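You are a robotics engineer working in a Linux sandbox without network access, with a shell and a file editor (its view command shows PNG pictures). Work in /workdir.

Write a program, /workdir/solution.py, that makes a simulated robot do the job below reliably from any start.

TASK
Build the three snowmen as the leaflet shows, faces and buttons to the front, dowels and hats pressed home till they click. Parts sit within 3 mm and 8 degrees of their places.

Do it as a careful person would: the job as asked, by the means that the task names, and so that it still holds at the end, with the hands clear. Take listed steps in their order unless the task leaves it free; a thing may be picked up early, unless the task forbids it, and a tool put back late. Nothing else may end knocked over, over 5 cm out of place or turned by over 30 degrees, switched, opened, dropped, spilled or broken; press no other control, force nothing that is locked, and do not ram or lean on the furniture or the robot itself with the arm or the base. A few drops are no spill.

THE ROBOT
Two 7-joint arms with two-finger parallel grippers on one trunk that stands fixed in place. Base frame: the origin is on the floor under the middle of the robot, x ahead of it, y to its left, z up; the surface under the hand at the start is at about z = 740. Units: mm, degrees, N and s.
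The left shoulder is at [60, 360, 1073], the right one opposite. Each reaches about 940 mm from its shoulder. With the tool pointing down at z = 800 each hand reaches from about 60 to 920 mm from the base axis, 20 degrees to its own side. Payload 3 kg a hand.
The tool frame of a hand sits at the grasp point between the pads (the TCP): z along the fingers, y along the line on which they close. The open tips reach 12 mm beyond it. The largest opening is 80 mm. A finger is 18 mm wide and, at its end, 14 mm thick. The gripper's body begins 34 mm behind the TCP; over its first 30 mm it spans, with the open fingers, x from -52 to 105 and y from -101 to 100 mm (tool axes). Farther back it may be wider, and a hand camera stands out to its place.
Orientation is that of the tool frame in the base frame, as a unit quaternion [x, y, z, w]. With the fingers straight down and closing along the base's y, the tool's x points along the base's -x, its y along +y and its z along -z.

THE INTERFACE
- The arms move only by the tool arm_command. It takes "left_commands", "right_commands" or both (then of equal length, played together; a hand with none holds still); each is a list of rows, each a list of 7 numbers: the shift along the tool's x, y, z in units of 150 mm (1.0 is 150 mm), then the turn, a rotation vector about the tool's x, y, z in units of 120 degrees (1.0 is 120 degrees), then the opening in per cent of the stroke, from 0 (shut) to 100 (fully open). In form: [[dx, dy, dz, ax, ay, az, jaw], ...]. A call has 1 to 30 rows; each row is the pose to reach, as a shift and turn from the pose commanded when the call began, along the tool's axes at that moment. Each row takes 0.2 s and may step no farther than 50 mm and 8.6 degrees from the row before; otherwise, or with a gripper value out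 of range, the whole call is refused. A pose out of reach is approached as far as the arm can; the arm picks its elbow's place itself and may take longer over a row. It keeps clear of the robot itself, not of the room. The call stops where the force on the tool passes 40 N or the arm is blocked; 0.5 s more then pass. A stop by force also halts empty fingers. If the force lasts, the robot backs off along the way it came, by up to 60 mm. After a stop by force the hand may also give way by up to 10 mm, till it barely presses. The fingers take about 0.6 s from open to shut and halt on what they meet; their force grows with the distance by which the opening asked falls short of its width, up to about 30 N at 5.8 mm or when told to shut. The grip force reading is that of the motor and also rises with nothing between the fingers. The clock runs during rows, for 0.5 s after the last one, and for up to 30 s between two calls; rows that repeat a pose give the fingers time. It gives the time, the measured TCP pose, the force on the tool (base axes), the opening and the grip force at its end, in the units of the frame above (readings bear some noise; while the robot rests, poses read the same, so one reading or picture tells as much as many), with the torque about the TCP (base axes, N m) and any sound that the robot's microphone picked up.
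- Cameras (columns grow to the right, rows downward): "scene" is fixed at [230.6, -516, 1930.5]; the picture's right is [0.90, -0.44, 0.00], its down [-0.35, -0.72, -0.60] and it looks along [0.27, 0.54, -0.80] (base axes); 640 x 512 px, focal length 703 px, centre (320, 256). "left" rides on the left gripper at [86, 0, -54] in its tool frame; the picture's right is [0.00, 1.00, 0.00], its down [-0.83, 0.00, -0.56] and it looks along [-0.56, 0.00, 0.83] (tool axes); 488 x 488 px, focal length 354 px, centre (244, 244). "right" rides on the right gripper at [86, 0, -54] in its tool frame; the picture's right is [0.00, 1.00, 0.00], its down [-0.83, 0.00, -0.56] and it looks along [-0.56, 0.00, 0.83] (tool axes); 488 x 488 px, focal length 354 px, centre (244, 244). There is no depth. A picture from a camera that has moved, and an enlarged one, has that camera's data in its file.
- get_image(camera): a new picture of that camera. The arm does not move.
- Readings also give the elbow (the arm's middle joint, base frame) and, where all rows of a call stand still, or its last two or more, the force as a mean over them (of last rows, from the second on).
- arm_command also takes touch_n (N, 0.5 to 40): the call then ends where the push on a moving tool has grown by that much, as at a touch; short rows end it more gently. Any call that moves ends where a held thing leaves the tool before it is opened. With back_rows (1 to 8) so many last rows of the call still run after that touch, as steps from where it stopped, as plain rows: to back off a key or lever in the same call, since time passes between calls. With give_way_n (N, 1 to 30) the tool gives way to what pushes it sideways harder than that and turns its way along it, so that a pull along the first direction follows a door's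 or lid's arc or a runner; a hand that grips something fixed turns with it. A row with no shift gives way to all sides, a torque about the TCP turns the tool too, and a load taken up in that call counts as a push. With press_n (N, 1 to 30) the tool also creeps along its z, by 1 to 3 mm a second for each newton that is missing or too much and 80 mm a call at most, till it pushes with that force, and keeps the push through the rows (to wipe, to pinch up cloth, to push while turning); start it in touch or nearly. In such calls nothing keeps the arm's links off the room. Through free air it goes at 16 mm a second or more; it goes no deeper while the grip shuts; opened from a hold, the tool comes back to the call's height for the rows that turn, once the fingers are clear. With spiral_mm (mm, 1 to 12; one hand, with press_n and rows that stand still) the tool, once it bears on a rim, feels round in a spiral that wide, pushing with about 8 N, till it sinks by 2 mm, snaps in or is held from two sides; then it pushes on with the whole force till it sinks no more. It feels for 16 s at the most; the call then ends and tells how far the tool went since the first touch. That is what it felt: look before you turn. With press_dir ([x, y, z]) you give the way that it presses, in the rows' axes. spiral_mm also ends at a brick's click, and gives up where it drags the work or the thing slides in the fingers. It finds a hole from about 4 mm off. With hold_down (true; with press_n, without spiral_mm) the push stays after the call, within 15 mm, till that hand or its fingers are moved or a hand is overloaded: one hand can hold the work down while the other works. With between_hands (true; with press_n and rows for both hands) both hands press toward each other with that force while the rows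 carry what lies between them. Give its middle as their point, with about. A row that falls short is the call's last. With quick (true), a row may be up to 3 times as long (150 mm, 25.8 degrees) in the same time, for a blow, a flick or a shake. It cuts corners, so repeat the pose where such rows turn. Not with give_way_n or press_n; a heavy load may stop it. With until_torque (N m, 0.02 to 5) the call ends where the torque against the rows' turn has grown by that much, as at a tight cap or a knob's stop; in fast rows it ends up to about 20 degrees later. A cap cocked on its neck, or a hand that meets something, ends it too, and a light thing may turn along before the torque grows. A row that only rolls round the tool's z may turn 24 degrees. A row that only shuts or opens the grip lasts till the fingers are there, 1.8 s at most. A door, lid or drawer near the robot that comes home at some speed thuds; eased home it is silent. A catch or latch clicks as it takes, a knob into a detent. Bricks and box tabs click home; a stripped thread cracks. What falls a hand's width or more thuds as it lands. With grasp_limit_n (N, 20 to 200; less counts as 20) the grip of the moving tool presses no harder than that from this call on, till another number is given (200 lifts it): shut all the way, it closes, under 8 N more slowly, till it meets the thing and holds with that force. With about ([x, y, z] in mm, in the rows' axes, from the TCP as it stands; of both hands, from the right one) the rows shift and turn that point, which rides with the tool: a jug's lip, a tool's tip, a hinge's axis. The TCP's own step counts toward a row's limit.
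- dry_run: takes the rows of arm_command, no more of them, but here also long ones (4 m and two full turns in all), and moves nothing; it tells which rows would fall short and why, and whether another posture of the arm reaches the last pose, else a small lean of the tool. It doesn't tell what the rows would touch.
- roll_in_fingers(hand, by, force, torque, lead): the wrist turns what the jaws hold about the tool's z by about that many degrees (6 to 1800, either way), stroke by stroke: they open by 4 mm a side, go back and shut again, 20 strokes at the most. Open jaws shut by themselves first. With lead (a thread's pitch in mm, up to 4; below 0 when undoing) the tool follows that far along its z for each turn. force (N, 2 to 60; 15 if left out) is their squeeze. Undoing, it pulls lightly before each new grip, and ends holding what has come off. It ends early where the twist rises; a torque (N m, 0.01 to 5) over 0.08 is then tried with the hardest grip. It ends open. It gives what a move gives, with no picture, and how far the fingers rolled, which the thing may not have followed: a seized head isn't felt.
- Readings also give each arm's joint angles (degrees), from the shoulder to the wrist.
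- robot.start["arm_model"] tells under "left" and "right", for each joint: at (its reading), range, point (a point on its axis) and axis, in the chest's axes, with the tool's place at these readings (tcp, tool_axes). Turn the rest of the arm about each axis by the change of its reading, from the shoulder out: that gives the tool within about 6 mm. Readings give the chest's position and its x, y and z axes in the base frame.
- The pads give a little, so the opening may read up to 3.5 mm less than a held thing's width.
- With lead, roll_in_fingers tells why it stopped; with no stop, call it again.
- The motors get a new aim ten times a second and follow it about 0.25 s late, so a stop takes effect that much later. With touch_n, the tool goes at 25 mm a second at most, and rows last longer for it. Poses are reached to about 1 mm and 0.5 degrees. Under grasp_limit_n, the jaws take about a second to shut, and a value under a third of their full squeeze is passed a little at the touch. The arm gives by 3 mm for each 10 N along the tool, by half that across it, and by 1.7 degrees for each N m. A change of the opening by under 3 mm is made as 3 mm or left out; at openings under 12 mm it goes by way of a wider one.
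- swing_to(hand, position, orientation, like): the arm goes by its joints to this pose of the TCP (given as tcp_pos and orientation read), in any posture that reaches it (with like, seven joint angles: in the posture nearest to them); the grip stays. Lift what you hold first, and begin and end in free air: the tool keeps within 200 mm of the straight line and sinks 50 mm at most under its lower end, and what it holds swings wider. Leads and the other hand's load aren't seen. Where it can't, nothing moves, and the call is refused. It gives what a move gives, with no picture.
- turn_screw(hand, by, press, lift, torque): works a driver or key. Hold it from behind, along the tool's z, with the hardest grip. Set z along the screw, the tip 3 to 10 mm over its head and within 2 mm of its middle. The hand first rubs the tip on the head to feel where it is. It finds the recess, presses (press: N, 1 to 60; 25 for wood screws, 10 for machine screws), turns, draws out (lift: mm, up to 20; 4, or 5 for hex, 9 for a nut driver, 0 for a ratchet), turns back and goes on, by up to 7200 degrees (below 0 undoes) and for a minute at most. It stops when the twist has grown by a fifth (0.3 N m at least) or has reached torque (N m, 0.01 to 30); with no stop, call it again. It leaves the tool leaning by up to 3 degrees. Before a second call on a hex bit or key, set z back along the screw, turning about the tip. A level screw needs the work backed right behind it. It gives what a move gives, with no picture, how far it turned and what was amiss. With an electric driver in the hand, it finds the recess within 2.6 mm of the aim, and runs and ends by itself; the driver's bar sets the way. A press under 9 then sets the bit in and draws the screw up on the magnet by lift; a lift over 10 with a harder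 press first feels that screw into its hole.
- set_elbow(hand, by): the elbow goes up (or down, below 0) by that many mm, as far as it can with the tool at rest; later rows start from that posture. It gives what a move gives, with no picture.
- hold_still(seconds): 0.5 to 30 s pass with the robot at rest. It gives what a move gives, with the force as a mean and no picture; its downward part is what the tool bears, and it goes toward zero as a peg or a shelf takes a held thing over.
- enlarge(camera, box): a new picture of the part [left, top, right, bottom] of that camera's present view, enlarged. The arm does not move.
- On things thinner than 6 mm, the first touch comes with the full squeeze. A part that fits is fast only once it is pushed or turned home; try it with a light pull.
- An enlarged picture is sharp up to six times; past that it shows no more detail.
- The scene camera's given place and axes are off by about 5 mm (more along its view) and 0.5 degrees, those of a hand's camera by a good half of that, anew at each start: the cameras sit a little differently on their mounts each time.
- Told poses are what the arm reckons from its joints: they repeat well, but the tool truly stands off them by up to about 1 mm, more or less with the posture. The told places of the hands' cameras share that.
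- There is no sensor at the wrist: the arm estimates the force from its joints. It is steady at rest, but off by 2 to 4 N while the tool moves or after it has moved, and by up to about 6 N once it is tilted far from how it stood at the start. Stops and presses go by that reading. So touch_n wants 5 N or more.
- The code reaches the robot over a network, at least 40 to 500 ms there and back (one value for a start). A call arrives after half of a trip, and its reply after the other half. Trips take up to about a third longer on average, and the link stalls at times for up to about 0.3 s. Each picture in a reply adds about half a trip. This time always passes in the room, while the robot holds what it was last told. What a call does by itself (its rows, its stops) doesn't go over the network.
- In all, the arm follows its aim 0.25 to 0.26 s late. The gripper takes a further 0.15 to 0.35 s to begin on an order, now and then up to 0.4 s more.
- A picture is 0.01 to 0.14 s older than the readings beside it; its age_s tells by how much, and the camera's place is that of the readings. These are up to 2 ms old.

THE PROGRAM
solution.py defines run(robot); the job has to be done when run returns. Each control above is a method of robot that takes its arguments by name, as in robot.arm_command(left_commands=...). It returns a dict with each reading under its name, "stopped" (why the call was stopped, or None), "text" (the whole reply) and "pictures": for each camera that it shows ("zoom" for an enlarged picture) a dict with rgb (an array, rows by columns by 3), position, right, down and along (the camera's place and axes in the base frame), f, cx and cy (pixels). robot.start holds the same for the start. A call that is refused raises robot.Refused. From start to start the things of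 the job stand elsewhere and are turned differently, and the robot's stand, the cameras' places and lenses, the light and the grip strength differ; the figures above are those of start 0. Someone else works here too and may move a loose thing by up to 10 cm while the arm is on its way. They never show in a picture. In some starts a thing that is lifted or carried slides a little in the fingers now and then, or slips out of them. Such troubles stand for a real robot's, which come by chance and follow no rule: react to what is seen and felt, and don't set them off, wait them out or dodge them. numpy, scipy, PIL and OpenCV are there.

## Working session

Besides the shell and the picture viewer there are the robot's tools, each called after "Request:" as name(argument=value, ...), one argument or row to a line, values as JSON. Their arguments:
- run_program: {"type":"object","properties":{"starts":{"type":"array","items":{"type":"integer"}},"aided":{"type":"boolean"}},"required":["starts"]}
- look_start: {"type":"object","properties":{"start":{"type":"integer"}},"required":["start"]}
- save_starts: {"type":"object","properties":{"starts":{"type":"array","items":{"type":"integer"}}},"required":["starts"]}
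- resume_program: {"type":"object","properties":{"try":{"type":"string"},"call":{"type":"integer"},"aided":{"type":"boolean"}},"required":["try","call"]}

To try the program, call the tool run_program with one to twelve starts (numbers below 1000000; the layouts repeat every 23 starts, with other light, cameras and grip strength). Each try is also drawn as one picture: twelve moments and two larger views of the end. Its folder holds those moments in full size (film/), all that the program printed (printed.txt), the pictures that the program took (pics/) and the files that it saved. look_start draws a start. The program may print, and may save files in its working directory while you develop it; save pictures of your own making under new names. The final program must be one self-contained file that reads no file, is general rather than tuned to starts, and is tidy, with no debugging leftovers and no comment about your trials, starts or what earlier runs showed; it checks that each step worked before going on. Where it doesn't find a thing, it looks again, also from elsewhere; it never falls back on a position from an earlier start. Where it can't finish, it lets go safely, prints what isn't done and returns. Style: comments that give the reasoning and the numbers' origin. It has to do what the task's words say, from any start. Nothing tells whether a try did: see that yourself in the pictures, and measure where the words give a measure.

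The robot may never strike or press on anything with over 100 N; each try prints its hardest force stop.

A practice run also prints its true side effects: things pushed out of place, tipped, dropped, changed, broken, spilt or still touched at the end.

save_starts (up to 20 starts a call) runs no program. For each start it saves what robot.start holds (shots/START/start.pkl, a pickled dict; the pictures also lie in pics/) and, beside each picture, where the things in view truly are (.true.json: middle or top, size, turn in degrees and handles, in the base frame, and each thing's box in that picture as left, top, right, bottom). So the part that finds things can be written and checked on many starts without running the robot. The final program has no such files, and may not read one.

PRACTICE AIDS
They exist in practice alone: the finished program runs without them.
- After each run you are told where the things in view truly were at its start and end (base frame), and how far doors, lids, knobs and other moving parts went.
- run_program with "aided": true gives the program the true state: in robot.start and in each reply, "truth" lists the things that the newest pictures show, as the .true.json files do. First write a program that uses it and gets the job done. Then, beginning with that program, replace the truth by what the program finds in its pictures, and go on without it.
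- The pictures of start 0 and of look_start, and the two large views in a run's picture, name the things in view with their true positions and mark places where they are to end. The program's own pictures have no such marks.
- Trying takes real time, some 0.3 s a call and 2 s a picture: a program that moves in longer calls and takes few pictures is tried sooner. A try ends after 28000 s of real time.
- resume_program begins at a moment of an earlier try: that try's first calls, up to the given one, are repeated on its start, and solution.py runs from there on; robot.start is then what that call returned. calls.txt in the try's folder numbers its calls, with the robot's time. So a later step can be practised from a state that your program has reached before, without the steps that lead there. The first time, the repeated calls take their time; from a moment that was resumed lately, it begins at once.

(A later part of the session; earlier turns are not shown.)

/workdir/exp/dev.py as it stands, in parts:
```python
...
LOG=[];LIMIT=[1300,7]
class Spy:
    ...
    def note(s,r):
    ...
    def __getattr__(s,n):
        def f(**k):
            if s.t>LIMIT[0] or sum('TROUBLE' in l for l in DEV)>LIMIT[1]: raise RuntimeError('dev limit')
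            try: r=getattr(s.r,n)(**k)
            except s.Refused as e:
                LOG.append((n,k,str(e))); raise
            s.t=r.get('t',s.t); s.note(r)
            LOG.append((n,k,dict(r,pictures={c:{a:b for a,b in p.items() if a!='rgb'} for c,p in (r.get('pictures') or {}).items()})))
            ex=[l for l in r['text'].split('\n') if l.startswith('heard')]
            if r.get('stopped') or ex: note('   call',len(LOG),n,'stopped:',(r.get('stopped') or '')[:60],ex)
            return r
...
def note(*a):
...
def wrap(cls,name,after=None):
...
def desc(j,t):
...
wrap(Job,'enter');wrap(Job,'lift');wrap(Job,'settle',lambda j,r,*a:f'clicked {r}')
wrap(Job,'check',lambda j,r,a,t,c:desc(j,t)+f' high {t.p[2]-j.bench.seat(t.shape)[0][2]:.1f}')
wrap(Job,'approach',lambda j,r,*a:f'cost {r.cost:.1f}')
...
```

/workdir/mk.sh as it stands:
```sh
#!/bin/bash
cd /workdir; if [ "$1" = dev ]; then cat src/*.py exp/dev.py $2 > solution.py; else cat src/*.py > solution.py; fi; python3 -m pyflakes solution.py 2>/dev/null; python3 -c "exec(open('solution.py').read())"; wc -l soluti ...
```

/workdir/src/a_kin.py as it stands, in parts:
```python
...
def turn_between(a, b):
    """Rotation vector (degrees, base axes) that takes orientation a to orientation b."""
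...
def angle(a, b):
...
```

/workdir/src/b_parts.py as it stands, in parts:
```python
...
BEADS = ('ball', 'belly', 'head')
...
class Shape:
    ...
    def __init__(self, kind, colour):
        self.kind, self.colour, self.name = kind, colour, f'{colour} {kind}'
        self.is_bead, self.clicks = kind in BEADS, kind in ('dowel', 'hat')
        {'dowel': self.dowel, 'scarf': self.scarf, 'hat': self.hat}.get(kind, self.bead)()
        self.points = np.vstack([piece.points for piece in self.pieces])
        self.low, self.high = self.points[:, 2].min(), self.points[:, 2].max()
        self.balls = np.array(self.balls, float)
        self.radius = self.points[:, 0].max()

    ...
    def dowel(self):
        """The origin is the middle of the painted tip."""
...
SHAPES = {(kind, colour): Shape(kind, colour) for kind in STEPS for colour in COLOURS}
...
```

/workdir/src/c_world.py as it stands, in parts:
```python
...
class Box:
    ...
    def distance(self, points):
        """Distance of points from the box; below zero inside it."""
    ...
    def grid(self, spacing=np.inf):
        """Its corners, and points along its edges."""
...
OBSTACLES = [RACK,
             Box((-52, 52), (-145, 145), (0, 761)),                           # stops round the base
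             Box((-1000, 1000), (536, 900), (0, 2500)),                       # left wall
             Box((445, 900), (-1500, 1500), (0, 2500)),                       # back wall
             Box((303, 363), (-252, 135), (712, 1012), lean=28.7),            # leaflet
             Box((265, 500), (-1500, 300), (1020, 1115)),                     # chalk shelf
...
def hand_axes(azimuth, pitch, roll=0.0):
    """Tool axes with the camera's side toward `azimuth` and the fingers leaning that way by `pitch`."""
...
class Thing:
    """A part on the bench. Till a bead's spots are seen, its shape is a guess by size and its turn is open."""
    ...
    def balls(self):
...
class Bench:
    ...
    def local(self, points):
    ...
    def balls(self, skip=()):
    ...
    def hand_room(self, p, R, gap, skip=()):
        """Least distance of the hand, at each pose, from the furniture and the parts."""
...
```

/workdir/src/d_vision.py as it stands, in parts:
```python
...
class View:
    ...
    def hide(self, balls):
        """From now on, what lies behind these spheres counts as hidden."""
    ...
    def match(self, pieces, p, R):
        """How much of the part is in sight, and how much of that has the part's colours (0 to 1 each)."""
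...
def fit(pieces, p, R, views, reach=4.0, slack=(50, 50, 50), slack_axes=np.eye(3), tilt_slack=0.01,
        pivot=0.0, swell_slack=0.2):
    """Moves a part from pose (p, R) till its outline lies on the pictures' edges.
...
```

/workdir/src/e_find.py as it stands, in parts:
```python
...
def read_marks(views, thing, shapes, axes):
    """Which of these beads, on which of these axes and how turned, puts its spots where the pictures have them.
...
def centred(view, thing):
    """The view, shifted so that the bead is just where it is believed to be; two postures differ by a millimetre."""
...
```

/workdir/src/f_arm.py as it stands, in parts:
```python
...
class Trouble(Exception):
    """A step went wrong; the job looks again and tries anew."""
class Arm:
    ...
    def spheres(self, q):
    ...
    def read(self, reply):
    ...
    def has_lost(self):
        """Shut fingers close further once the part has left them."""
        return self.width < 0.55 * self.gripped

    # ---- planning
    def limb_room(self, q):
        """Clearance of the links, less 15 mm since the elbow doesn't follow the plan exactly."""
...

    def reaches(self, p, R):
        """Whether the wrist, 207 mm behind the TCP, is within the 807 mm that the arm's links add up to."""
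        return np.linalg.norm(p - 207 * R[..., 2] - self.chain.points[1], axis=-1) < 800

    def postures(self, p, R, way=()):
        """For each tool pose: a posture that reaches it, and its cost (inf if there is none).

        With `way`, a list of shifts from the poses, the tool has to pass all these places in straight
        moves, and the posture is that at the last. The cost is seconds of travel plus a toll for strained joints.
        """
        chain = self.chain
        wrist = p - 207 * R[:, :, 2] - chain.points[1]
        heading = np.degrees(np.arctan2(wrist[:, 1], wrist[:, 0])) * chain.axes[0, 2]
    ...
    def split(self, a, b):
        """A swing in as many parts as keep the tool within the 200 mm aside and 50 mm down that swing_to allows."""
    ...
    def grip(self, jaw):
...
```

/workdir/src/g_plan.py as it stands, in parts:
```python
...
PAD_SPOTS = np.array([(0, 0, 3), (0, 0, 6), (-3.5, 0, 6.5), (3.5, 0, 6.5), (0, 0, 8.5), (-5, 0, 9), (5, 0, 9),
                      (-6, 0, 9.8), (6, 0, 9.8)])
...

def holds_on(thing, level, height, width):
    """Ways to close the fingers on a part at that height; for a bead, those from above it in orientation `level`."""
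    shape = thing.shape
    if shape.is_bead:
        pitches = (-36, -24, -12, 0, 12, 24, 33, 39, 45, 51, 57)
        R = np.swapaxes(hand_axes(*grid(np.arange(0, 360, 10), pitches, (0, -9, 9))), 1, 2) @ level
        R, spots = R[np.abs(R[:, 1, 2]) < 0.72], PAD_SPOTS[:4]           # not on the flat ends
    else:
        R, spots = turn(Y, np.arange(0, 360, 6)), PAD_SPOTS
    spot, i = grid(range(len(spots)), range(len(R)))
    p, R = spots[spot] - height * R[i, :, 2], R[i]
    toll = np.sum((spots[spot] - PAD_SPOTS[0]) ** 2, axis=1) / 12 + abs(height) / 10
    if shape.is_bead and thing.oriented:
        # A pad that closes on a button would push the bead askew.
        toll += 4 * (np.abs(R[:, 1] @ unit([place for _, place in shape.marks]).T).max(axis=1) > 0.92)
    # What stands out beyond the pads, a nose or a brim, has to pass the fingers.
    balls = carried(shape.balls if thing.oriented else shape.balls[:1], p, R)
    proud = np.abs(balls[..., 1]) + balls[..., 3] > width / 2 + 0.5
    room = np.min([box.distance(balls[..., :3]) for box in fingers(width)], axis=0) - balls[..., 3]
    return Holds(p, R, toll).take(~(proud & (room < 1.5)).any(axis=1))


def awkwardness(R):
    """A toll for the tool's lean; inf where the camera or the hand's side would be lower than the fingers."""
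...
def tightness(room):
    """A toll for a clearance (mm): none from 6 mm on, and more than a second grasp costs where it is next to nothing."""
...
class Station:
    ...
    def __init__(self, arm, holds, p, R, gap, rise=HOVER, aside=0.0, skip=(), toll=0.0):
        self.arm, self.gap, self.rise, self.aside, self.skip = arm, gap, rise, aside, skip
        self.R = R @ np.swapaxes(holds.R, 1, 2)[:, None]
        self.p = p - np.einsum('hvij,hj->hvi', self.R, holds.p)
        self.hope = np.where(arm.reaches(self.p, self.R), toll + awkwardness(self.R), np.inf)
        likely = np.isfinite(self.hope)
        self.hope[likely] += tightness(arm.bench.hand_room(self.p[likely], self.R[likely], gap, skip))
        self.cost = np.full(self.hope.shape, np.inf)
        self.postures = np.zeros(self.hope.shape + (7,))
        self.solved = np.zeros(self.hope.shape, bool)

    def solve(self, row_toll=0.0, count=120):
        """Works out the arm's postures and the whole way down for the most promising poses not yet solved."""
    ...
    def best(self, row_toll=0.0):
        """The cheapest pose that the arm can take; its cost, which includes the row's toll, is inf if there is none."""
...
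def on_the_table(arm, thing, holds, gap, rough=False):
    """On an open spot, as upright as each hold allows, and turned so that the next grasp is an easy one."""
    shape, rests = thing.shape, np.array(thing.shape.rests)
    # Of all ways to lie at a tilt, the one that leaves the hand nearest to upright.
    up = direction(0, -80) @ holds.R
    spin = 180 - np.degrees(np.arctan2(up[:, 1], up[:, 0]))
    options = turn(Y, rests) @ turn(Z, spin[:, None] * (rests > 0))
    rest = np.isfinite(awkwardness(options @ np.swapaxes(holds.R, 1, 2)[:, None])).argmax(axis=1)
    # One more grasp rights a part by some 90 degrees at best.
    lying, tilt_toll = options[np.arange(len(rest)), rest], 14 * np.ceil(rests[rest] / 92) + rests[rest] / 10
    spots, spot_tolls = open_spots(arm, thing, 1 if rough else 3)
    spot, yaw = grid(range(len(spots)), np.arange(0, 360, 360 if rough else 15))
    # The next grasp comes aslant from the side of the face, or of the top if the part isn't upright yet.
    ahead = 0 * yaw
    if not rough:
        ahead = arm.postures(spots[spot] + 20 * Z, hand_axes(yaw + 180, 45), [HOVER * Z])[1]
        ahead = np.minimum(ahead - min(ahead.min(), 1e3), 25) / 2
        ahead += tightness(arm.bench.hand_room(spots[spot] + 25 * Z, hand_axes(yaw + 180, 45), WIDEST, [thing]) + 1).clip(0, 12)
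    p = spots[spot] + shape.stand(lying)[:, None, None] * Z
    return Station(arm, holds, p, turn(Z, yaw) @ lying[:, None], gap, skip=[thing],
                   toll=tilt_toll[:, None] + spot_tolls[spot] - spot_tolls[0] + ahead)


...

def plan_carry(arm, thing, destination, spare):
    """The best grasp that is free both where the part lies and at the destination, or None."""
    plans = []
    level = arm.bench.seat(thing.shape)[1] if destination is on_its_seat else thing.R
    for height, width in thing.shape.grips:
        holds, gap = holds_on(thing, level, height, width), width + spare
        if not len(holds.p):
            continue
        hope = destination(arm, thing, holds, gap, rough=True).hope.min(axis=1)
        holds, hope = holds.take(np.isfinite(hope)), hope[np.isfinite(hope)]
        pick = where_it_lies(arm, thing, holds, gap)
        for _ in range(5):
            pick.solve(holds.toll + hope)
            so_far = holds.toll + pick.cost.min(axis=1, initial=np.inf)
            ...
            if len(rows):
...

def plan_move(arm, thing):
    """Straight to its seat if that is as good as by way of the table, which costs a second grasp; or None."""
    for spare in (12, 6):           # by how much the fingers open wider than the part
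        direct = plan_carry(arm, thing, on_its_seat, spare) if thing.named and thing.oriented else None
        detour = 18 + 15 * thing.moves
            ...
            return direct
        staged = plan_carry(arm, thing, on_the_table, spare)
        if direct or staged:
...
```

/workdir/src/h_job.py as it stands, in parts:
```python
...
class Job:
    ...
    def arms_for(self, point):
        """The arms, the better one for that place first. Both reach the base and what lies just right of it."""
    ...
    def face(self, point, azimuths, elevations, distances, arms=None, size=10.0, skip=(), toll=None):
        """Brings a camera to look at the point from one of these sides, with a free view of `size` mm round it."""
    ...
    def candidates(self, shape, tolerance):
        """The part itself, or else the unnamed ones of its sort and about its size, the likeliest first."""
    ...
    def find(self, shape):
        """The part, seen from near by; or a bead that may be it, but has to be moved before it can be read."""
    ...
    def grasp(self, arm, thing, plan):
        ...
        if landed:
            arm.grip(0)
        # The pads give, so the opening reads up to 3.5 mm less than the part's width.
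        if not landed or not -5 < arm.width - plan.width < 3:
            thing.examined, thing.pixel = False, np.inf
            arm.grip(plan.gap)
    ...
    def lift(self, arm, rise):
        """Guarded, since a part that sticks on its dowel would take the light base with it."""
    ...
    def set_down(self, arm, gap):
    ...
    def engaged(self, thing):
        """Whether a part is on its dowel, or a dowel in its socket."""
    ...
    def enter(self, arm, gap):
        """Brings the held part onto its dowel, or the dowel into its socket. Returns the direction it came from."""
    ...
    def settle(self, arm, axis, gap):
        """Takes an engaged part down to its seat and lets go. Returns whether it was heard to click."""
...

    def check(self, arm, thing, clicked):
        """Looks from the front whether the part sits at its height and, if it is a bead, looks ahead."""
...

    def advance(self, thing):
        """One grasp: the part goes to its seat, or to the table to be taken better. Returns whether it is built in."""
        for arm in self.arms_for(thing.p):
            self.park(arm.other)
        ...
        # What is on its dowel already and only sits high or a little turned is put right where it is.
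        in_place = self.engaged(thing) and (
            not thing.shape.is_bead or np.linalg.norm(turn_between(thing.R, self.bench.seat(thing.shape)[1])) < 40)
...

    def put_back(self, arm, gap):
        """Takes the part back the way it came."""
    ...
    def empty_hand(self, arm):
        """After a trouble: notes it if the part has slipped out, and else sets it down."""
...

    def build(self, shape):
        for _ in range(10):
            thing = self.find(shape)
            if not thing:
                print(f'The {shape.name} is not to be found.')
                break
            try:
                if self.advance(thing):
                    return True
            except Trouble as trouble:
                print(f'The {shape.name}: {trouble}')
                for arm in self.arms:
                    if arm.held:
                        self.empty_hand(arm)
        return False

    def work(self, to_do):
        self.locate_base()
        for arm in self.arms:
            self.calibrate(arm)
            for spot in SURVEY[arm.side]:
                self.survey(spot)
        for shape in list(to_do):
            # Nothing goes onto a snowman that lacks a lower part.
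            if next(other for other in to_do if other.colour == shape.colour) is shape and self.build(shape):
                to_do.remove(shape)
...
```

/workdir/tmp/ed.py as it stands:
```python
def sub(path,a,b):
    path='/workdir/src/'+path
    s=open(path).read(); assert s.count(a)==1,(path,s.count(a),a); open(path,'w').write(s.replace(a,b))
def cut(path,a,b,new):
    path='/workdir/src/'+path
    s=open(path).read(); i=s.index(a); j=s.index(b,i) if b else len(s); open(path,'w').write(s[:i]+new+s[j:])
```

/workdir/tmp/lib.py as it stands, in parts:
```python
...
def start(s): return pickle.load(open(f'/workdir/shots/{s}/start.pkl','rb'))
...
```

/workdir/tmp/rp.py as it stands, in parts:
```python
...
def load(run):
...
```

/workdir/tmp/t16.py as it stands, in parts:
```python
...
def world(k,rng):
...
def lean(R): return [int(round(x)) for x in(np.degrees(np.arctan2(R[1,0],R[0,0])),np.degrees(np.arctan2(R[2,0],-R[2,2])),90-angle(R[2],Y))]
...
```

```bash
cd /workdir && cat > tmp/t24.py <<'E'
exec(open('/workdir/tmp/t16.py').read().split("if __name__")[0])
k,sh=22,SHAPES['belly','green']
b,L,R,th=world(k,np.random.default_rng(k));x=th[sh]
for le in ([-100,0,-11],[115,0,10]):
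    Rr=hand_axes(*le);p=x.p-Rr@[0,0,6.]
    for rounds in (24,80):
        q,m=L.chain.solve(L.SEEDS,np.tile(p,(18,1)),np.tile(Rr,(18,1,1)),rounds,keep=9);i=m.argsort()[:3];print(le,rounds,m[i].round(1),q[i].round().tolist(),L.limb_room(q[i]).round())
    s=L.spheres(q[i[0]])[0];print([(box.middle.tolist(),(box.distance(b.local(s[:,:3]))-s[:,3]).min().round(),(box.distance(b.local(s[:,:3]))-s[:,3]).argmin()) for box in OBSTACLES[4:6]],b.local(s[-6:,:3]).round().tolist())
k,sh=7,SHAPES['belly','blue']
b,L,R,th=world(k,np.random.default_rng(k));x=th[sh]
b.things=[t for t in b.things if t.shape.kind!='ball']
Rs=hand_axes(*grid(np.arange(0,360,5),np.arange(-36,60,6),np.arange(-21,22,3.5)));p=x.p-Rs@[0,0,9.]
d=np.linalg.norm(p-207*Rs[...,2]-L.chain.points[1],axis=-1);ok=d<800;Rs,p,d=Rs[ok],p[ok],d[ok]
room=b.hand_room(p,Rs,2*sh.radius+6,[x]);ok=room>0.5;Rs,p,d,room=Rs[ok],p[ok],d[ok],room[ok];print(k,len(p))
q,c=L.postures(p,Rs,[55*Z]);up=np.min([b.hand_room(p+h*Z,Rs,2*sh.radius+6,[x]) for h in(9,19,32,55)],axis=0);up80=b.hand_room(p+55*Z,Rs,80,[x])
for j in np.argsort(c+tightness(np.minimum(room,up)))[:10]: print(lean(Rs[j]),round(d[j]),room[j].round(1),up[j].round(1),up80[j].round(1),c[j].round(1),q[j].round(),L.limb_room(q[j]).round())
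E
python3 tmp/t24.py
```

```text
[-100, 0, -11] 24 [47.9 49.2 50.1] [[-4.0, 83.0, -3.0, 26.0, 0.0, 80.0, 75.0], [-4.0, 83.0, -3.0, 25.0, 1.0, 81.0, 75.0], [-4.0, 83.0, -4.0, 25.0, 2.0, 81.0, 75.0]] [-25. -24. -24.]
[-100, 0, -11] 80 [47.9 49.1 49.9] [[-4.0, 83.0, -2.0, 26.0, -0.0, 80.0, 75.0], [-4.0, 83.0, -2.0, 25.0, -0.0, 81.0, 75.0], [-4.0, 83.0, -2.0, 25.0, -0.0, 81.0, 75.0]] [-25. -24. -24.]
[([333.0, -58.5, 862.0], np.float64(53.0), np.int64(12)), ([382.5, -600.0, 1067.5], np.float64(-10.0), np.int64(13))] [[172.0, 196.0, 986.0], [178.0, 121.0, 982.0], [102.0, 114.0, 1008.0], [25.0, 132.0, 1035.0], [252.0, 205.0, 936.0], [259.0, 203.0, 980.0]]
[115, 0, 10] 24 [46.2 47.9 48.8] [[-8.0, 84.0, 5.0, 25.0, -2.0, 80.0, -71.0], [-10.0, 84.0, 11.0, 24.0, -9.0, 81.0, -70.0], [-4.0, 85.0, -9.0, 21.0, 12.0, 83.0, -74.0]] [-24. -22. -23.]
[115, 0, 10] 80 [46.1 46.9 47.8] [[-7.0, 84.0, 3.0, 25.0, -0.0, 80.0, -72.0], [-7.0, 84.0, 3.0, 24.0, -0.0, 81.0, -72.0], [-8.0, 85.0, 4.0, 22.0, -1.0, 82.0, -71.0]] [-24. -24. -24.]
[([333.0, -58.5, 862.0], np.float64(68.0), np.int64(12)), ([382.5, -600.0, 1067.5], np.float64(-9.0), np.int64(13))] [[169.0, 216.0, 985.0], [178.0, 142.0, 989.0], [103.0, 134.0, 1014.0], [24.0, 151.0, 1038.0], [251.0, 224.0, 936.0], [257.0, 227.0, 980.0]]
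7 41
[-65, 0, -14] 799 3.3 6.0 6.0 4.2 [-25.  72.   3.  45.  -4.  50.  93.] [22.]
[-70, 0, -14] 800 3.3 7.3 11.3 4.4 [-26.  72.   5.  45.  -5.  50.  88.] [18.]
[-79, -6, -14] 796 2.4 5.0 22.8 3.2 [-25.  71.   4.  47.  -9.  48.  82.] [29.]
[-74, -6, -14] 797 2.4 5.6 23.5 3.3 [-24.  71.   3.  46.  -9.  48.  87.] [33.]
[-84, -6, -14] 795 2.4 5.4 22.4 3.4 [-20.  70.  -7.  48.   6.  47.  71.] [26.]
[-69, -6, -14] 799 2.4 7.6 20.4 3.6 [-23.  71.   1.  45.  -8.  49.  93.] [36.]
[-89, -6, -14] 795 2.4 4.8 22.3 3.6 [-21.  70.  -5.  48.   6.  47.  66.] [22.]
[-82, -12, -14] 790 1.6 5.2 24.4 2.8 [-23.  69.   2.  51. -13.  44.  82.] [44.]
[-77, -12, -14] 793 1.6 4.9 27.2 3.0 [-22.  69.   0.  50. -13.  46.  87.] [45.]
[-72, -12, -14] 796 1.6 5.8 29.9 3.3 [-21.  71.  -1.  47. -12.  48.  92.] [45.]
```

```bash
cd /workdir && cat > tmp/e1.py <<'E'
exec(open('/workdir/tmp/ed.py').read())
cut('f_arm.py','    def reaches(','    def postures(','''    def reaches(self, p, R):
        """A quick first test of tool poses, by the wrist, which lies 207 mm behind the TCP.

        It has to be within the 807 mm that the arm's links add up to, and clear of the furniture.
        """
        wrist = p - 207 * R[..., 2]
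        room = np.min([box.distance(self.bench.local(wrist)) for box in OBSTACLES], axis=0)
        return (np.linalg.norm(wrist - self.chain.points[1], axis=-1) < 800) & (room > 60)

''')
sub('g_plan.py','''def holds_on(thing, level, height, width):
    """Ways to close the fingers on a part at that height; for a bead, those from above it in orientation `level`."""
''','''def holds_on(thing, level, height, width, cramped):
    """Ways to close the fingers on a part at that height; for a bead, those from above it in orientation `level`.

    In a cramped place a bead may also be taken with the very tips, and with the hand leaning farther to its side.
    """
''')
sub('g_plan.py','''        R = np.swapaxes(hand_axes(*grid(np.arange(0, 360, 10), pitches, (0, -9, 9))), 1, 2) @ level
        R, spots = R[np.abs(R[:, 1, 2]) < 0.72], PAD_SPOTS[:4]           # not on the flat ends
''','''        rolls, spots = ((0, -7, 7, -14, 14), PAD_SPOTS[1:7]) if cramped else ((0, -9, 9), PAD_SPOTS[:4])
        R = np.swapaxes(hand_axes(*grid(np.arange(0, 360, 10), pitches, rolls)), 1, 2) @ level
        R = R[np.abs(R[:, 1, 2]) < 0.72]           # not on the flat ends
''')
sub('g_plan.py','''        self.hope = np.where(arm.reaches(self.p, self.R), toll + awkwardness(self.R), np.inf)
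        likely = np.isfinite(self.hope)
''','''        self.hope = toll + awkwardness(self.R)
        for height in 0, rise:
            likely = np.isfinite(self.hope)
            self.hope[likely] += np.where(arm.reaches(self.p[likely] + height * Z, self.R[likely]), 0, np.inf)
        likely = np.isfinite(self.hope)
''')
sub('g_plan.py','def plan_carry(arm, thing, destination, spare):','def plan_carry(arm, thing, destination, cramped):')
sub('g_plan.py','''        holds, gap = holds_on(thing, level, height, width), width + spare
''','''        holds, gap = holds_on(thing, level, height, width, cramped), width + (6 if cramped else 12)
''')
sub('g_plan.py','''    for spare in (12, 6):           # by how much the fingers open wider than the part
        direct = plan_carry(arm, thing, on_its_seat, spare) if''','''    for cramped in False, True:
        direct = plan_carry(arm, thing, on_its_seat, cramped) if''')
sub('g_plan.py','plan_carry(arm, thing, on_the_table, spare)','plan_carry(arm, thing, on_the_table, cramped)')
E
python3 tmp/e1.py; (python3 tmp/t16.py 7 1 4 6 8 > tmp/o1.txt &  python3 tmp/t16.py 22 14 16 18 19 > tmp/o2.txt; wait); cat tmp/o1.txt tmp/o2.txt; python3 tmp/t16.py 12 | grep head
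```

```text
7 7 1 1 10 19 17 9 8 s8 12 7 4 2 6 3 7 2 1 61s
1 6 3 1 10 ss12 17 9 10 23 13 7 4 6 s9 7 6 2 1 94s
4 5 2 1 10 s9 23 10 19 10 15 8 4 5 4 7 5 2 1 74s
6 7 1 1 10 s10 s6 11 s7 12 12 7 4 7 sss7 3 7 2 1 108s
8 3 1 1 11 s10 19 7 14 8 12 7 4 9 3 ss16 3 3 2 88s
22 6 1 1 11 24 7 s18 ss21 11 12 7 4 3 2 4 6 2 2 79s
14 6 3 1 10 16 8 11 s8 ss8 14 7 4 2 4 5 6 2 1 101s
16 6 3 1 10 13 9 ss8 8 7 15 7 4 7 5 11 6 2 1 78s
18 5 1 1 10 14 8 13 s9 s10 12 7 4 3 4 5 5 2 2 103s
19 5 2 1 16 16 11 17 14 7 15 8 4 6 5 2 5 2 1 63s
red head on_the_table cost 47.6 tilt 139 [-100, -24, 0] [-3.5  0.   6.5] -> [-84, 17, -9] [-161.  298.  765.] 43.7 room 5.3 5.1 1 1 2.8s
red head on_the_table cost 27.9 tilt 113 [-160, 24, 0] [0. 0. 6.] -> [-164, 1, -10] [-160.  301.  764.] 25.4 room 6.0 5.5 1 1 3.7s
red head on_the_table cost 23.8 tilt 90 [-170, 24, 0] [0. 0. 6.] -> [-170, 1, -8] [-160.  301.  764.] 22.7 room 6.0 6.6 1 1 3.7s
red head on_its_seat cost 21.6 tilt 67 [165, 42, 4] [-3.5  0.   6.5] -> [-56, -24, -9] [  2.  81. 887.] 12.8 room 5.4 8.0 2 2 1.0s
green head on_its_seat cost 9.0 tilt 0 [17, 12, 0] [0. 0. 6.] -> [160, 12, 0] [  1.  -4. 873.] 3.9 room 6.0 10.8 2 1 1.9s
blue head on_its_seat cost 3.2 tilt 0 [-162, 0, 0] [0. 0. 6.] -> [160, 0, 0] [  0. -86. 859.] 1.9 room 6.0 5.2 2 3 2.6s
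```

```bash
cd /workdir && python3 tmp/calls.py 011_start10 406 406 | cut -c1-150; cat > tmp/e1.py <<'E'
exec(open('/workdir/tmp/ed.py').read())
sub('g_plan.py','''    # One more grasp rights a part by some 90 degrees at best.
    lying, tilt_toll = options[np.arange(len(rest)), rest], 14 * np.ceil(rests[rest] / 92) + rests[rest] / 10
''','''    # A further grasp takes some 30 s and rights a part by about 90 degrees.
    lying, tilt_toll = options[np.arange(len(rest)), rest], 8 * (rest > 0) + rests[rest] / 3
''')
sub('b_parts.py',"""        self.is_bead, self.clicks = kind in BEADS, kind in ('dowel', 'hat')
""","""        self.is_bead, self.clicks, self.is_soft = kind in BEADS, kind in ('dowel', 'hat'), kind == 'scarf'
""")
sub('f_arm.py','''        """Shut fingers close further once the part has left them."""
        return self.width < 0.55 * self.gripped
''','''        """The fingers close further, to the opening asked for, once the part has left them."""
        return self.width < self.jaw + 0.5 * (self.gripped - self.jaw)
''')
sub('h_job.py','''            arm.grip(0)
        # The pads give, so the opening reads up to 3.5 mm less than the part's width.
        if not landed or not -5 < arm.width - plan.width < 3:
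''','''            # The full 30 N squash a scarf by a third; 7 mm of squeeze make about 12 N.
            arm.grip(plan.width - 7 if thing.shape.is_soft else 0)
        # The pads give, so the opening reads up to 3.5 mm less than a hard part's width.
        if not landed or not (-6.2 if thing.shape.is_soft else -5) < arm.width - plan.width < 3:
''')
cut('h_job.py','    def check(','    def advance(','''    def inspect(self, thing, arms):
        """Looks from the front whether a part is on its snowman, and how it sits. Returns what is amiss, if anything."""
        bench, shape = self.bench, thing.shape
        seat, front = bench.seat(shape)
        stack = [thing] + [other for other in bench.things if other.built and other.shape.colour == shape.colour]
        # From some 40 degrees above, the beads stand against the board and not against the white leaflet.
        arm = self.face(thing.p, (-20, 0, 20), (25, 35, 45), (170, 220, 280), arms, shape.radius, stack,
                        toll=lambda sight: angle(sight, front[:, 0] + 0.8 * Z) / 6)
        view = arm.view(thing.p + 5 * Z, shape.radius + 24)
        view.hide(bench.balls(stack))
        result = max((fit(shape.pieces, thing.p + up * Z, thing.R, [view], 4.0, (0.7, 0.7, 8), pivot=shape.low,
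                          tilt_slack=3 if shape.kind == 'dowel' else 0.01) for up in (0, 7, 14)),
                     key=lambda result: result.support)
        seen = result.support > 0.35 and view.match(shape.pieces, result.p, result.R)[1] > 0.5
        if seen:
            thing.p, thing.R = result.p, result.R
        thing.named = thing.oriented = thing.examined = True
        turned = 0.0
        if shape.is_bead:
            score, _, thing.R = read_marks([centred(view, thing)], thing, [shape], (Z, -Z))[0]
            thing.oriented = thing.examined = score > 0.15 * len(shape.marks) + 0.2
            turned = np.linalg.norm(turn_between(thing.R, front)) if thing.oriented else 180
            seen |= thing.oriented
        if not seen:
            bench.things.remove(thing)
            return 'it is not on its snowman'
        # Well within what the task allows, to leave room for the error of this measure.
        if thing.p[2] - seat[2] > 2.2 or turned > 4.5:
            return f'it sits {thing.p[2] - seat[2]:.1f} mm high and {turned:.0f} degrees turned'
        return None

''')
cut('h_job.py','    def advance(','        for arm in self.arms_for(thing.p):','''    def advance(self, thing):
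        """One grasp: the part goes to its seat, or to the table to be taken better."""
''')
cut('h_job.py','        in_place = self.engaged(thing) and (','    def put_back(','''        turned = np.linalg.norm(turn_between(thing.R, self.bench.seat(thing.shape)[1])) if thing.shape.is_bead else 0
        in_place = self.engaged(thing) and thing.oriented and turned < 40
        self.grasp(arm, thing, plan)
        if not in_place:
            self.lift(arm, plan.pick.rise)
            if plan.destination is on_the_table:
                return self.set_down(arm, plan.gap)
        clicked = self.settle(arm, thing.R[:, 2] if in_place else self.enter(arm, plan.gap), plan.gap)
        amiss = None if clicked else self.inspect(thing, [arm, arm.other])
        # What should click and hasn't gets a second press, even if it looks to be home.
        if amiss or thing.shape.clicks and not clicked and not in_place:
            raise Trouble(amiss or 'it has not clicked')
        thing.built = True

''')
cut('h_job.py','    def build(','    def work(','''    def build(self, shape):
        """Returns whether the part has come to its seat."""
        for attempt in range(12):
            try:
                if attempt and not self.candidates(shape, -1):
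                    # A part that has gone missing may have dropped onto its dowel.
                    thing = Thing(shape, *self.bench.seat(shape))
                    self.bench.things.append(thing)
                    thing.built = not self.inspect(thing, self.arms) and not shape.clicks
                thing = self.find(shape)
                if not thing:
                    print(f'The {shape.name} is not to be found.')
                    return False
                if not thing.built:
                    self.advance(thing)
                if thing.built:
                    return True
            except Trouble as trouble:
                print(f'The {shape.name}: {trouble}')
                for arm in self.arms:
                    if arm.held:
                        self.empty_hand(arm)
        return False

''')
E
python3 tmp/e1.py; (python3 tmp/t16.py 12 6 1 > tmp/o1.txt &  python3 tmp/t16.py 22 8 15 > tmp/o2.txt; wait); cat tmp/o1.txt tmp/o2.txt
```

```text
406 arm_command l t 812.5 (1, [0.0, 0.0, 0.0, 0.0, 0.0, 0.0, 0.0])  p [794.7, 105.4, 770.7] F [0.5, -3.6, 3.5] w 21.0 ["left joints allow a turn about
12 5 2 1 10 14 14 11 9 7 15 8 4 ss12 6 3 5 2 1 72s
6 7 1 1 10 s10 s6 11 s7 12 12 7 4 7 ss9 3 7 2 1 90s
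1 6 3 1 10 ss12 17 9 10 23 13 7 4 6 s5 5 6 2 1 85s
22 6 1 1 11 24 7 s18 ss21 11 12 7 4 3 2 4 6 2 2 93s
8 3 1 1 11 s10 19 7 14 8 12 7 4 9 3 ss16 3 3 2 84s
15 3 1 1 11 ss11 16 6 s9 ss9 13 7 4 5 5 4 3 3 2 97s
```

```bash
cd /workdir && cat > tmp/e1.py <<'E'
exec(open('/workdir/tmp/ed.py').read())
cut('h_job.py','    def build(','    def work(','''    def build(self, shape):
        """Returns whether the part has come to its seat."""
        troubled = False
        for _ in range(12):
            try:
                if troubled and not any(thing.named and thing.shape is shape for thing in self.bench.things):
                    # A part that has gone missing may have dropped onto its dowel.
                    thing = Thing(shape, *self.bench.seat(shape))
                    self.bench.things.append(thing)
                    thing.built = not self.inspect(thing, self.arms) and not shape.clicks
                thing, troubled = self.find(shape), False
                if not thing:
                    print(f'The {shape.name} is not to be found.')
                    return False
                if not thing.built:
                    self.advance(thing)
                if thing.built:
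                    return True
            except Trouble as trouble:
                print(f'The {shape.name}: {trouble}')
                troubled = True
                for arm in self.arms:
                    if arm.held:
                        self.empty_hand(arm)
        return False

''')
s=open('/workdir/exp/dev.py').read()
s=s.replace("wrap(Job,'check',lambda j,r,a,t,c:desc(j,t)+f' high {t.p[2]-j.bench.seat(t.shape)[0][2]:.1f}')","wrap(Job,'inspect',lambda j,r,t,a:desc(j,t)+f' high {t.p[2]-j.bench.seat(t.shape)[0][2]:.1f} {r}')")
s=s.replace("LOG.append((n,k,str(e))); raise","LOG.append((n,k,str(e))); note('   call',len(LOG),'REFUSED',e); raise").replace("[-900:]","[-300:]")
open('/workdir/exp/dev.py','w').write(s)
E
python3 tmp/e1.py
python3 - <<'E'
import pickle
print({k:pickle.load(open(f'/workdir/shots/{k}/start.pkl','rb'))['left_tcp_pos'] for k in (0,2,3,4,9,18)})
E
```

```text
{0: [497.0, 454.8, 1016.0], 2: [437.9, 409.1, 1068.5], 3: [454.4, 253.9, 1006.0], 4: [450.3, 349.1, 1029.5], 9: [420.2, 316.4, 1037.5], 18: [391.7, 360.0, 1031.3]}
```

```bash
cd /workdir && cat > exp/one.py <<'E'
_work=Job.work
def work(self,to_do):
    y=self.robot.start['left_tcp_pos'][1]
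    colour={454:'red',409:'green',253:'blue',349:'red',316:'green',360:'blue'}.get(int(y),'red')
    to_do[:]=[s for s in to_do if s.colour==colour]
    _work(self,to_do)
Job.work=work
LIMIT[:]=[600,8]
E
./mk.sh dev exp/one.py
```

```text
1936 solution.py
```

Request:
run_program(
  starts=[0,2,3,4,9,18],
  aided=true,
)

```text
start 0: the program ran to its end; ended at 306 s after 165 calls; force stops 0; side effects: none; picture: runs/012_start0/film.png
truly, at the start (base frame, mm): red buttoned ball middle [660.0, 556.0, 774.0], turned -52.0 degrees; red buttoned belly middle [511.0, 280.0, 769.0], turned 79.0 degrees; red scarf ring middle [745.0, 176.0, 760.0], turned -90.0 degrees; red cheeked head middle [634.0, 403.0, 765.0], turned 162.0 degrees; green buttoned ball middle [526.0, 444.0, 770.0], turned -106.0 degrees; green buttoned belly middle [762.0, 634.0, 757.0], turned 167.0 degrees; green scarf ring middle [745.0, 106.0, 760.0], turned -90.0 degrees; green cheeked head middle [636.0, 662.0, 754.0], turned -156.0 degrees; blue buttoned ball middle [681.0, 326.0, 767.0], turned -167.0 degrees; blue buttoned belly middle [704.0, 382.0, 764.0], turned -13.0 degrees; blue scarf ring middle [745.0, 246.0, 760.0], turned -90.0 degrees; blue cheeked head middle [551.0, 378.0, 761.0], turned -53.0 degrees; red tipped dowel middle [745.0, -144.0, 830.0], turned -90.0 degrees; red banded hat middle [615.0, -184.0, 762.0], turned -90.0 degrees; green tipped dowel middle [745.0, -204.0, 822.0], turned -90.0 degrees; green banded hat middle [595.0, -34.0, 761.0], turned -90.0 degrees
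truly, at the end (base frame, mm): red buttoned ball middle [600.0, 260.0, 794.0], turned -87.0 degrees; red buttoned belly middle [600.0, 260.0, 839.0], turned -90.0 degrees; red scarf ring middle [600.0, 260.0, 863.0], turned -67.0 degrees; red cheeked head middle [595.0, 260.0, 883.0], turned -87.0 degrees; green buttoned ball middle [526.0, 444.0, 770.0], turned -106.0 degrees; green buttoned belly middle [762.0, 634.0, 757.0], turned 167.0 degrees; green scarf ring middle [745.0, 106.0, 760.0], turned -90.0 degrees; green cheeked head middle [636.0, 662.0, 754.0], turned -156.0 degrees; blue buttoned ball middle [681.0, 326.0, 767.0], turned -167.0 degrees; blue buttoned belly middle [704.0, 382.0, 764.0], turned -13.0 degrees; blue scarf ring middle [745.0, 246.0, 760.0], turned -90.0 degrees; blue cheeked head middle [551.0, 378.0, 761.0], turned -53.0 degrees; red tipped dowel middle [600.0, 260.0, 832.0], turned -67.0 degrees; red banded hat middle [601.0, 260.0, 913.0], turned 92.0 degrees; green tipped dowel middle [745.0, -204.0, 822.0], turned -90.0 degrees; green banded hat middle [595.0, -34.0, 761.0], turned -90.0 degrees
The red scarf: it is no longer where it was
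The red scarf: no grasp is free
The red head: it sits 0.4 mm high and 6 degrees turned
All three snowmen are built.

start 2: the program ran to its end; ended at 350 s after 175 calls; force stops 0; side effects: none; picture: runs/012_start2/film.png
truly, at the start (base frame, mm): red buttoned ball middle [752.0, 328.0, 774.0], turned 127.0 degrees; red buttoned belly middle [537.0, 358.0, 769.0], turned -150.0 degrees; red scarf ring middle [745.0, 176.0, 760.0], turned -90.0 degrees; red cheeked head middle [775.0, 429.0, 765.0], turned -44.0 degrees; green buttoned ball middle [491.0, 550.0, 770.0], turned -79.0 degrees; green buttoned belly middle [775.0, 536.0, 766.0], turned 34.0 degrees; green scarf ring middle [745.0, 106.0, 760.0], turned -90.0 degrees; green cheeked head middle [770.0, 592.0, 763.0], turned -90.0 degrees; blue buttoned ball middle [686.0, 644.0, 758.0], turned -17.0 degrees; blue buttoned belly middle [639.0, 459.0, 764.0], turned -26.0 degrees; blue scarf ring middle [745.0, 246.0, 760.0], turned -90.0 degrees; blue cheeked head middle [606.0, 381.0, 761.0], turned -53.0 degrees; red tipped dowel middle [745.0, -144.0, 830.0], turned -90.0 degrees; red banded hat middle [597.0, -168.0, 762.0], turned 179.0 degrees; green tipped dowel middle [745.0, -204.0, 822.0], turned -90.0 degrees; green banded hat middle [595.0, -34.0, 761.0], turned -90.0 degrees
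truly, at the end (base frame, mm): red buttoned ball middle [752.0, 328.0, 774.0], turned 127.0 degrees; red buttoned belly middle [537.0, 358.0, 769.0], turned -150.0 degrees; red scarf ring middle [745.0, 176.0, 760.0], turned -90.0 degrees; red cheeked head middle [775.0, 429.0, 765.0], turned -44.0 degrees; green buttoned ball middle [600.0, 172.0, 790.0], turned -87.0 degrees; green buttoned belly middle [600.0, 173.0, 829.0], turned -86.0 degrees; green scarf ring middle [601.0, 173.0, 850.0], turned -130.0 degrees; green cheeked head middle [596.0, 174.0, 868.0], turned -88.0 degrees; blue buttoned ball middle [686.0, 644.0, 758.0], turned -17.0 degrees; blue buttoned belly middle [639.0, 459.0, 764.0], turned -26.0 degrees; blue scarf ring middle [745.0, 246.0, 760.0], turned -90.0 degrees; blue cheeked head middle [606.0, 381.0, 761.0], turned -53.0 degrees; red tipped dowel middle [745.0, -144.0, 830.0], turned -90.0 degrees; red banded hat middle [597.0, -168.0, 762.0], turned 179.0 degrees; green tipped dowel middle [601.0, 173.0, 823.0], turned -75.0 degrees; green banded hat middle [602.0, 175.0, 894.0], turned -29.0 degrees
The green head: it sits 3.7 mm high and 2 degrees turned
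All three snowmen are built.

start 3: the program ran to its end; ended at 357 s after 174 calls; force stops 0; side effects: none; picture: runs/012_start3/film.png
truly, at the start (base frame, mm): red buttoned ball middle [770.0, 456.0, 774.0], turned -77.0 degrees; red buttoned belly middle [422.0, 260.0, 760.0], turned -85.0 degrees; red scarf ring middle [745.0, 126.0, 760.0], turned -90.0 degrees; red cheeked head middle [711.0, 594.0, 756.0], turned 159.0 degrees; green buttoned ball middle [497.0, 152.0, 770.0], turned 23.0 degrees; green buttoned belly middle [627.0, 406.0, 766.0], turned -168.0 degrees; green scarf ring middle [745.0, 56.0, 760.0], turned -90.0 degrees; green cheeked head middle [686.0, 302.0, 763.0], turned -50.0 degrees; blue buttoned ball middle [769.0, 285.0, 767.0], turned -172.0 degrees; blue buttoned belly middle [769.0, 390.0, 764.0], turned -168.0 degrees; blue scarf ring middle [745.0, 196.0, 760.0], turned -90.0 degrees; blue cheeked head middle [532.0, 343.0, 761.0], turned -109.0 degrees; red tipped dowel middle [745.0, -194.0, 830.0], turned -90.0 degrees; red banded hat middle [615.0, -234.0, 762.0], turned -90.0 degrees; green tipped dowel middle [745.0, -254.0, 822.0], turned -90.0 degrees; green banded hat middle [575.0, -105.0, 761.0], turned 140.0 degrees
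truly, at the end (base frame, mm): red buttoned ball middle [770.0, 456.0, 774.0], turned -77.0 degrees; red buttoned belly middle [422.0, 260.0, 760.0], turned -85.0 degrees; red scarf ring middle [745.0, 126.0, 760.0], turned -90.0 degrees; red cheeked head middle [711.0, 594.0, 756.0], turned 159.0 degrees; green buttoned ball middle [497.0, 152.0, 770.0], turned 24.0 degrees; green buttoned belly middle [627.0, 406.0, 766.0], turned -168.0 degrees; green scarf ring middle [745.0, 56.0, 760.0], turned -90.0 degrees; green cheeked head middle [686.0, 302.0, 763.0], turned -50.0 degrees; blue buttoned ball middle [600.0, 37.0, 787.0], turned -90.0 degrees; blue buttoned belly middle [601.0, 37.0, 819.0], turned -91.0 degrees; blue scarf ring middle [602.0, 36.0, 837.0], turned -121.0 degrees; blue cheeked head middle [597.0, 36.0, 854.0], turned -86.0 degrees; red tipped dowel middle [745.0, -194.0, 830.0], turned -90.0 degrees; red banded hat middle [615.0, -234.0, 762.0], turned -90.0 degrees; green tipped dowel middle [745.0, -254.0, 822.0], turned -90.0 degrees; green banded hat middle [575.0, -105.0, 761.0], turned 140.0 degrees
The blue head: it sits 3.5 mm high and 180 degrees turned
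The blue head: it is no longer where it was
The blue head: it is no longer where it was
The blue head: it is no longer where it was
The blue head: it is no longer where it was
The blue head: it is no longer where it was
The blue head: it is no longer where it was
The blue head: it is no longer where it was
The blue head: it is no longer where it was
The blue head: it is no longer where it was
^^^^^^^^^^^^^^^^^^^^^^^^^^^^^^^^^^^^^^^^^
  File "solution.py", line 1883, in f
    if s.t>LIMIT[0] or sum('TROUBLE' in l for l in DEV)>LIMIT[1]: raise RuntimeError('dev limit')
                                                                  ^^^^^^^^^^^^^^^^^^^^^^^^^^^^^^^
RuntimeError: dev limit

start 4: the program ran to its end; ended at 600 s after 344 calls; force stops 0; side effects: none; picture: runs/012_start4/film.png
truly, at the start (base frame, mm): red buttoned ball middle [744.0, 545.0, 774.0], turned 101.0 degrees; red buttoned belly middle [615.0, 438.0, 769.0], turned -17.0 degrees; red scarf ring middle [795.0, 126.0, 760.0], turned -90.0 degrees; red cheeked head middle [782.0, 344.0, 765.0], turned 105.0 degrees; green buttoned ball middle [539.0, 503.0, 770.0], turned 137.0 degrees; green buttoned belly middle [826.0, 513.0, 766.0], turned 160.0 degrees; green scarf ring middle [795.0, 56.0, 760.0], turned -90.0 degrees; green cheeked head middle [693.0, 350.0, 763.0], turned 62.0 degrees; blue buttoned ball middle [884.0, 348.0, 758.0], turned -75.0 degrees; blue buttoned belly middle [710.0, 421.0, 764.0], turned -52.0 degrees; blue scarf ring middle [795.0, 196.0, 760.0], turned -90.0 degrees; blue cheeked head middle [581.0, 367.0, 761.0], turned -168.0 degrees; red tipped dowel middle [795.0, -194.0, 830.0], turned -90.0 degrees; red banded hat middle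 [665.0, -234.0, 762.0], turned -90.0 degrees; green tipped dowel middle [795.0, -254.0, 822.0], turned -90.0 degrees; green banded hat middle [645.0, -84.0, 761.0], turned -90.0 degrees
truly, at the end (base frame, mm): red buttoned ball middle [432.0, 102.0, 765.0], turned 9.0 degrees; red buttoned belly middle [651.0, 211.0, 789.0], turned -102.0 degrees; red scarf ring middle [795.0, 126.0, 760.0], turned -90.0 degrees; red cheeked head middle [782.0, 344.0, 765.0], turned 105.0 degrees; green buttoned ball middle [539.0, 503.0, 770.0], turned 137.0 degrees; green buttoned belly middle [826.0, 513.0, 766.0], turned 160.0 degrees; green scarf ring middle [795.0, 56.0, 760.0], turned -90.0 degrees; green cheeked head middle [693.0, 350.0, 763.0], turned 62.0 degrees; blue buttoned ball middle [884.0, 348.0, 758.0], turned -75.0 degrees; blue buttoned belly middle [710.0, 421.0, 764.0], turned -52.0 degrees; blue scarf ring middle [795.0, 196.0, 760.0], turned -90.0 degrees; blue cheeked head middle [581.0, 367.0, 761.0], turned -168.0 degrees; red tipped dowel middle [650.0, 211.0, 832.0], turned -76.0 degrees; red banded hat middle [665.0, -234.0, 762.0], turned -90.0 degrees; green tipped dowel middle [795.0, -254.0, 822.0], turned -90.0 degrees; green banded hat middle [645.0, -84.0, 761.0], turned -90.0 degrees
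The red ball: stopped (left hand): the held thing left the tool; the commanded pose is now the measured one
The red ball: it is no longer where it was
The red belly: it is not on its snowman
 = self.robot.get_image(camera=self.side)
  File "solution.py", line 1883, in f
    if s.t>LIMIT[0] or sum('TROUBLE' in l for l in DEV)>LIMIT[1]: raise RuntimeError('dev limit')
                                                                  ^^^^^^^^^^^^^^^^^^^^^^^^^^^^^^^
RuntimeError: dev limit

start 9: the program ran to its end; ended at 533 s after 310 calls; force stops 0; side effects: snow green head is still touched; picture: runs/012_start9/film.png
truly, at the start (base frame, mm): red buttoned ball middle [700.0, 443.0, 774.0], turned -138.0 degrees; red buttoned belly middle [495.0, 131.0, 760.0], turned -137.0 degrees; red scarf ring middle [795.0, 126.0, 760.0], turned -90.0 degrees; red cheeked head middle [688.0, 345.0, 765.0], turned 175.0 degrees; green buttoned ball middle [545.0, 224.0, 770.0], turned 46.0 degrees; green buttoned belly middle [830.0, 539.0, 766.0], turned 50.0 degrees; green scarf ring middle [795.0, 56.0, 760.0], turned -90.0 degrees; green cheeked head middle [792.0, 612.0, 754.0], turned -127.0 degrees; blue buttoned ball middle [781.0, 343.0, 767.0], turned 54.0 degrees; blue buttoned belly middle [783.0, 407.0, 764.0], turned 85.0 degrees; blue scarf ring middle [795.0, 196.0, 760.0], turned -90.0 degrees; blue cheeked head middle [563.0, 494.0, 761.0], turned -53.0 degrees; red tipped dowel middle [795.0, -194.0, 830.0], turned -90.0 degrees; red banded hat middle [645.0, -220.0, 762.0], turned 42.0 degrees; green tipped dowel middle [795.0, -254.0, 822.0], turned -90.0 degrees; green banded hat middle [645.0, -84.0, 761.0], turned -90.0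 degrees
truly, at the end (base frame, mm): red buttoned ball middle [700.0, 443.0, 774.0], turned -138.0 degrees; red buttoned belly middle [495.0, 131.0, 760.0], turned -137.0 degrees; red scarf ring middle [795.0, 126.0, 760.0], turned -90.0 degrees; red cheeked head middle [688.0, 345.0, 765.0], turned 175.0 degrees; green buttoned ball middle [650.0, 120.0, 790.0], turned -89.0 degrees; green buttoned belly middle [650.0, 120.0, 829.0], turned -92.0 degrees; green scarf ring middle [652.0, 119.0, 850.0], turned -122.0 degrees; green cheeked head middle [690.0, 130.0, 937.0], turned -97.0 degrees; blue buttoned ball middle [781.0, 343.0, 767.0], turned 54.0 degrees; blue buttoned belly middle [783.0, 407.0, 764.0], turned 85.0 degrees; blue scarf ring middle [795.0, 196.0, 760.0], turned -90.0 degrees; blue cheeked head middle [563.0, 494.0, 761.0], turned -53.0 degrees; red tipped dowel middle [795.0, -194.0, 830.0], turned -90.0 degrees; red banded hat middle [645.0, -220.0, 762.0], turned 42.0 degrees; green tipped dowel middle [651.0, 119.0, 824.0], turned -43.0 degrees; green banded hat middle [645.0, -84.0, 761.0], turned -90.0 degrees
The green head: the hand met something
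The green head: it is not on its snowman
The green head: it is no longer where it was
The green head: it is not to be seen in the fingers
The green head: it is not to be seen in the fingers
The green head: its dowel is not to be seen
         ~~~~~~~~~~~~~~~~~~~~~^^^^^^^^^^^
  File "solution.py", line 1883, in f
    if s.t>LIMIT[0] or sum('TROUBLE' in l for l in DEV)>LIMIT[1]: raise RuntimeError('dev limit')
                                                                  ^^^^^^^^^^^^^^^^^^^^^^^^^^^^^^^
RuntimeError: dev limit

start 18: the program ran to its end; ended at 372 s after 207 calls; force stops 0; side effects: none; picture: runs/012_start18/film.png
truly, at the start (base frame, mm): red buttoned ball middle [640.0, 588.0, 774.0], turned 75.0 degrees; red buttoned belly middle [487.0, 214.0, 769.0], turned 7.0 degrees; red scarf ring middle [745.0, 176.0, 760.0], turned -90.0 degrees; red cheeked head middle [727.0, 469.0, 765.0], turned 169.0 degrees; green buttoned ball middle [588.0, 511.0, 770.0], turned 7.0 degrees; green buttoned belly middle [763.0, 575.0, 766.0], turned -4.0 degrees; green scarf ring middle [745.0, 106.0, 760.0], turned -90.0 degrees; green cheeked head middle [654.0, 353.0, 763.0], turned 50.0 degrees; blue buttoned ball middle [650.0, 442.0, 767.0], turned 74.0 degrees; blue buttoned belly middle [728.0, 650.0, 755.0], turned 102.0 degrees; blue scarf ring middle [745.0, 246.0, 760.0], turned -90.0 degrees; blue cheeked head middle [401.0, 569.0, 752.0], turned 170.0 degrees; red tipped dowel middle [745.0, -144.0, 830.0], turned -90.0 degrees; red banded hat middle [615.0, -184.0, 762.0], turned -90.0 degrees; green tipped dowel middle [745.0, -204.0, 822.0], turned -90.0 degrees; green banded hat middle [603.0, -25.0, 761.0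], turned 1.0 degrees
truly, at the end (base frame, mm): red buttoned ball middle [640.0, 588.0, 774.0], turned 75.0 degrees; red buttoned belly middle [487.0, 214.0, 769.0], turned 7.0 degrees; red scarf ring middle [745.0, 176.0, 760.0], turned -90.0 degrees; red cheeked head middle [727.0, 469.0, 765.0], turned 169.0 degrees; green buttoned ball middle [588.0, 511.0, 770.0], turned 7.0 degrees; green buttoned belly middle [763.0, 575.0, 766.0], turned -4.0 degrees; green scarf ring middle [745.0, 106.0, 760.0], turned -90.0 degrees; green cheeked head middle [654.0, 353.0, 763.0], turned 50.0 degrees; blue buttoned ball middle [600.0, 88.0, 787.0], turned -90.0 degrees; blue buttoned belly middle [599.0, 88.0, 819.0], turned -90.0 degrees; blue scarf ring middle [599.0, 87.0, 872.0], turned -104.0 degrees; blue cheeked head middle [401.0, 569.0, 752.0], turned 170.0 degrees; red tipped dowel middle [745.0, -144.0, 830.0], turned -90.0 degrees; red banded hat middle [615.0, -184.0, 762.0], turned -90.0 degrees; green tipped dowel middle [745.0, -204.0, 822.0], turned -90.0 degrees; green banded hat middle [603.0, -25.0, 761.0], turned 1.0 degrees
The blue scarf: the fingers did not close on it
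The blue scarf: the fingers did not close on it
The blue scarf: the fingers did not close on it
The blue scarf: it is not on its snowman
The blue scarf is not to be found.
Not done: blue scarf, blue head, blue hat
```

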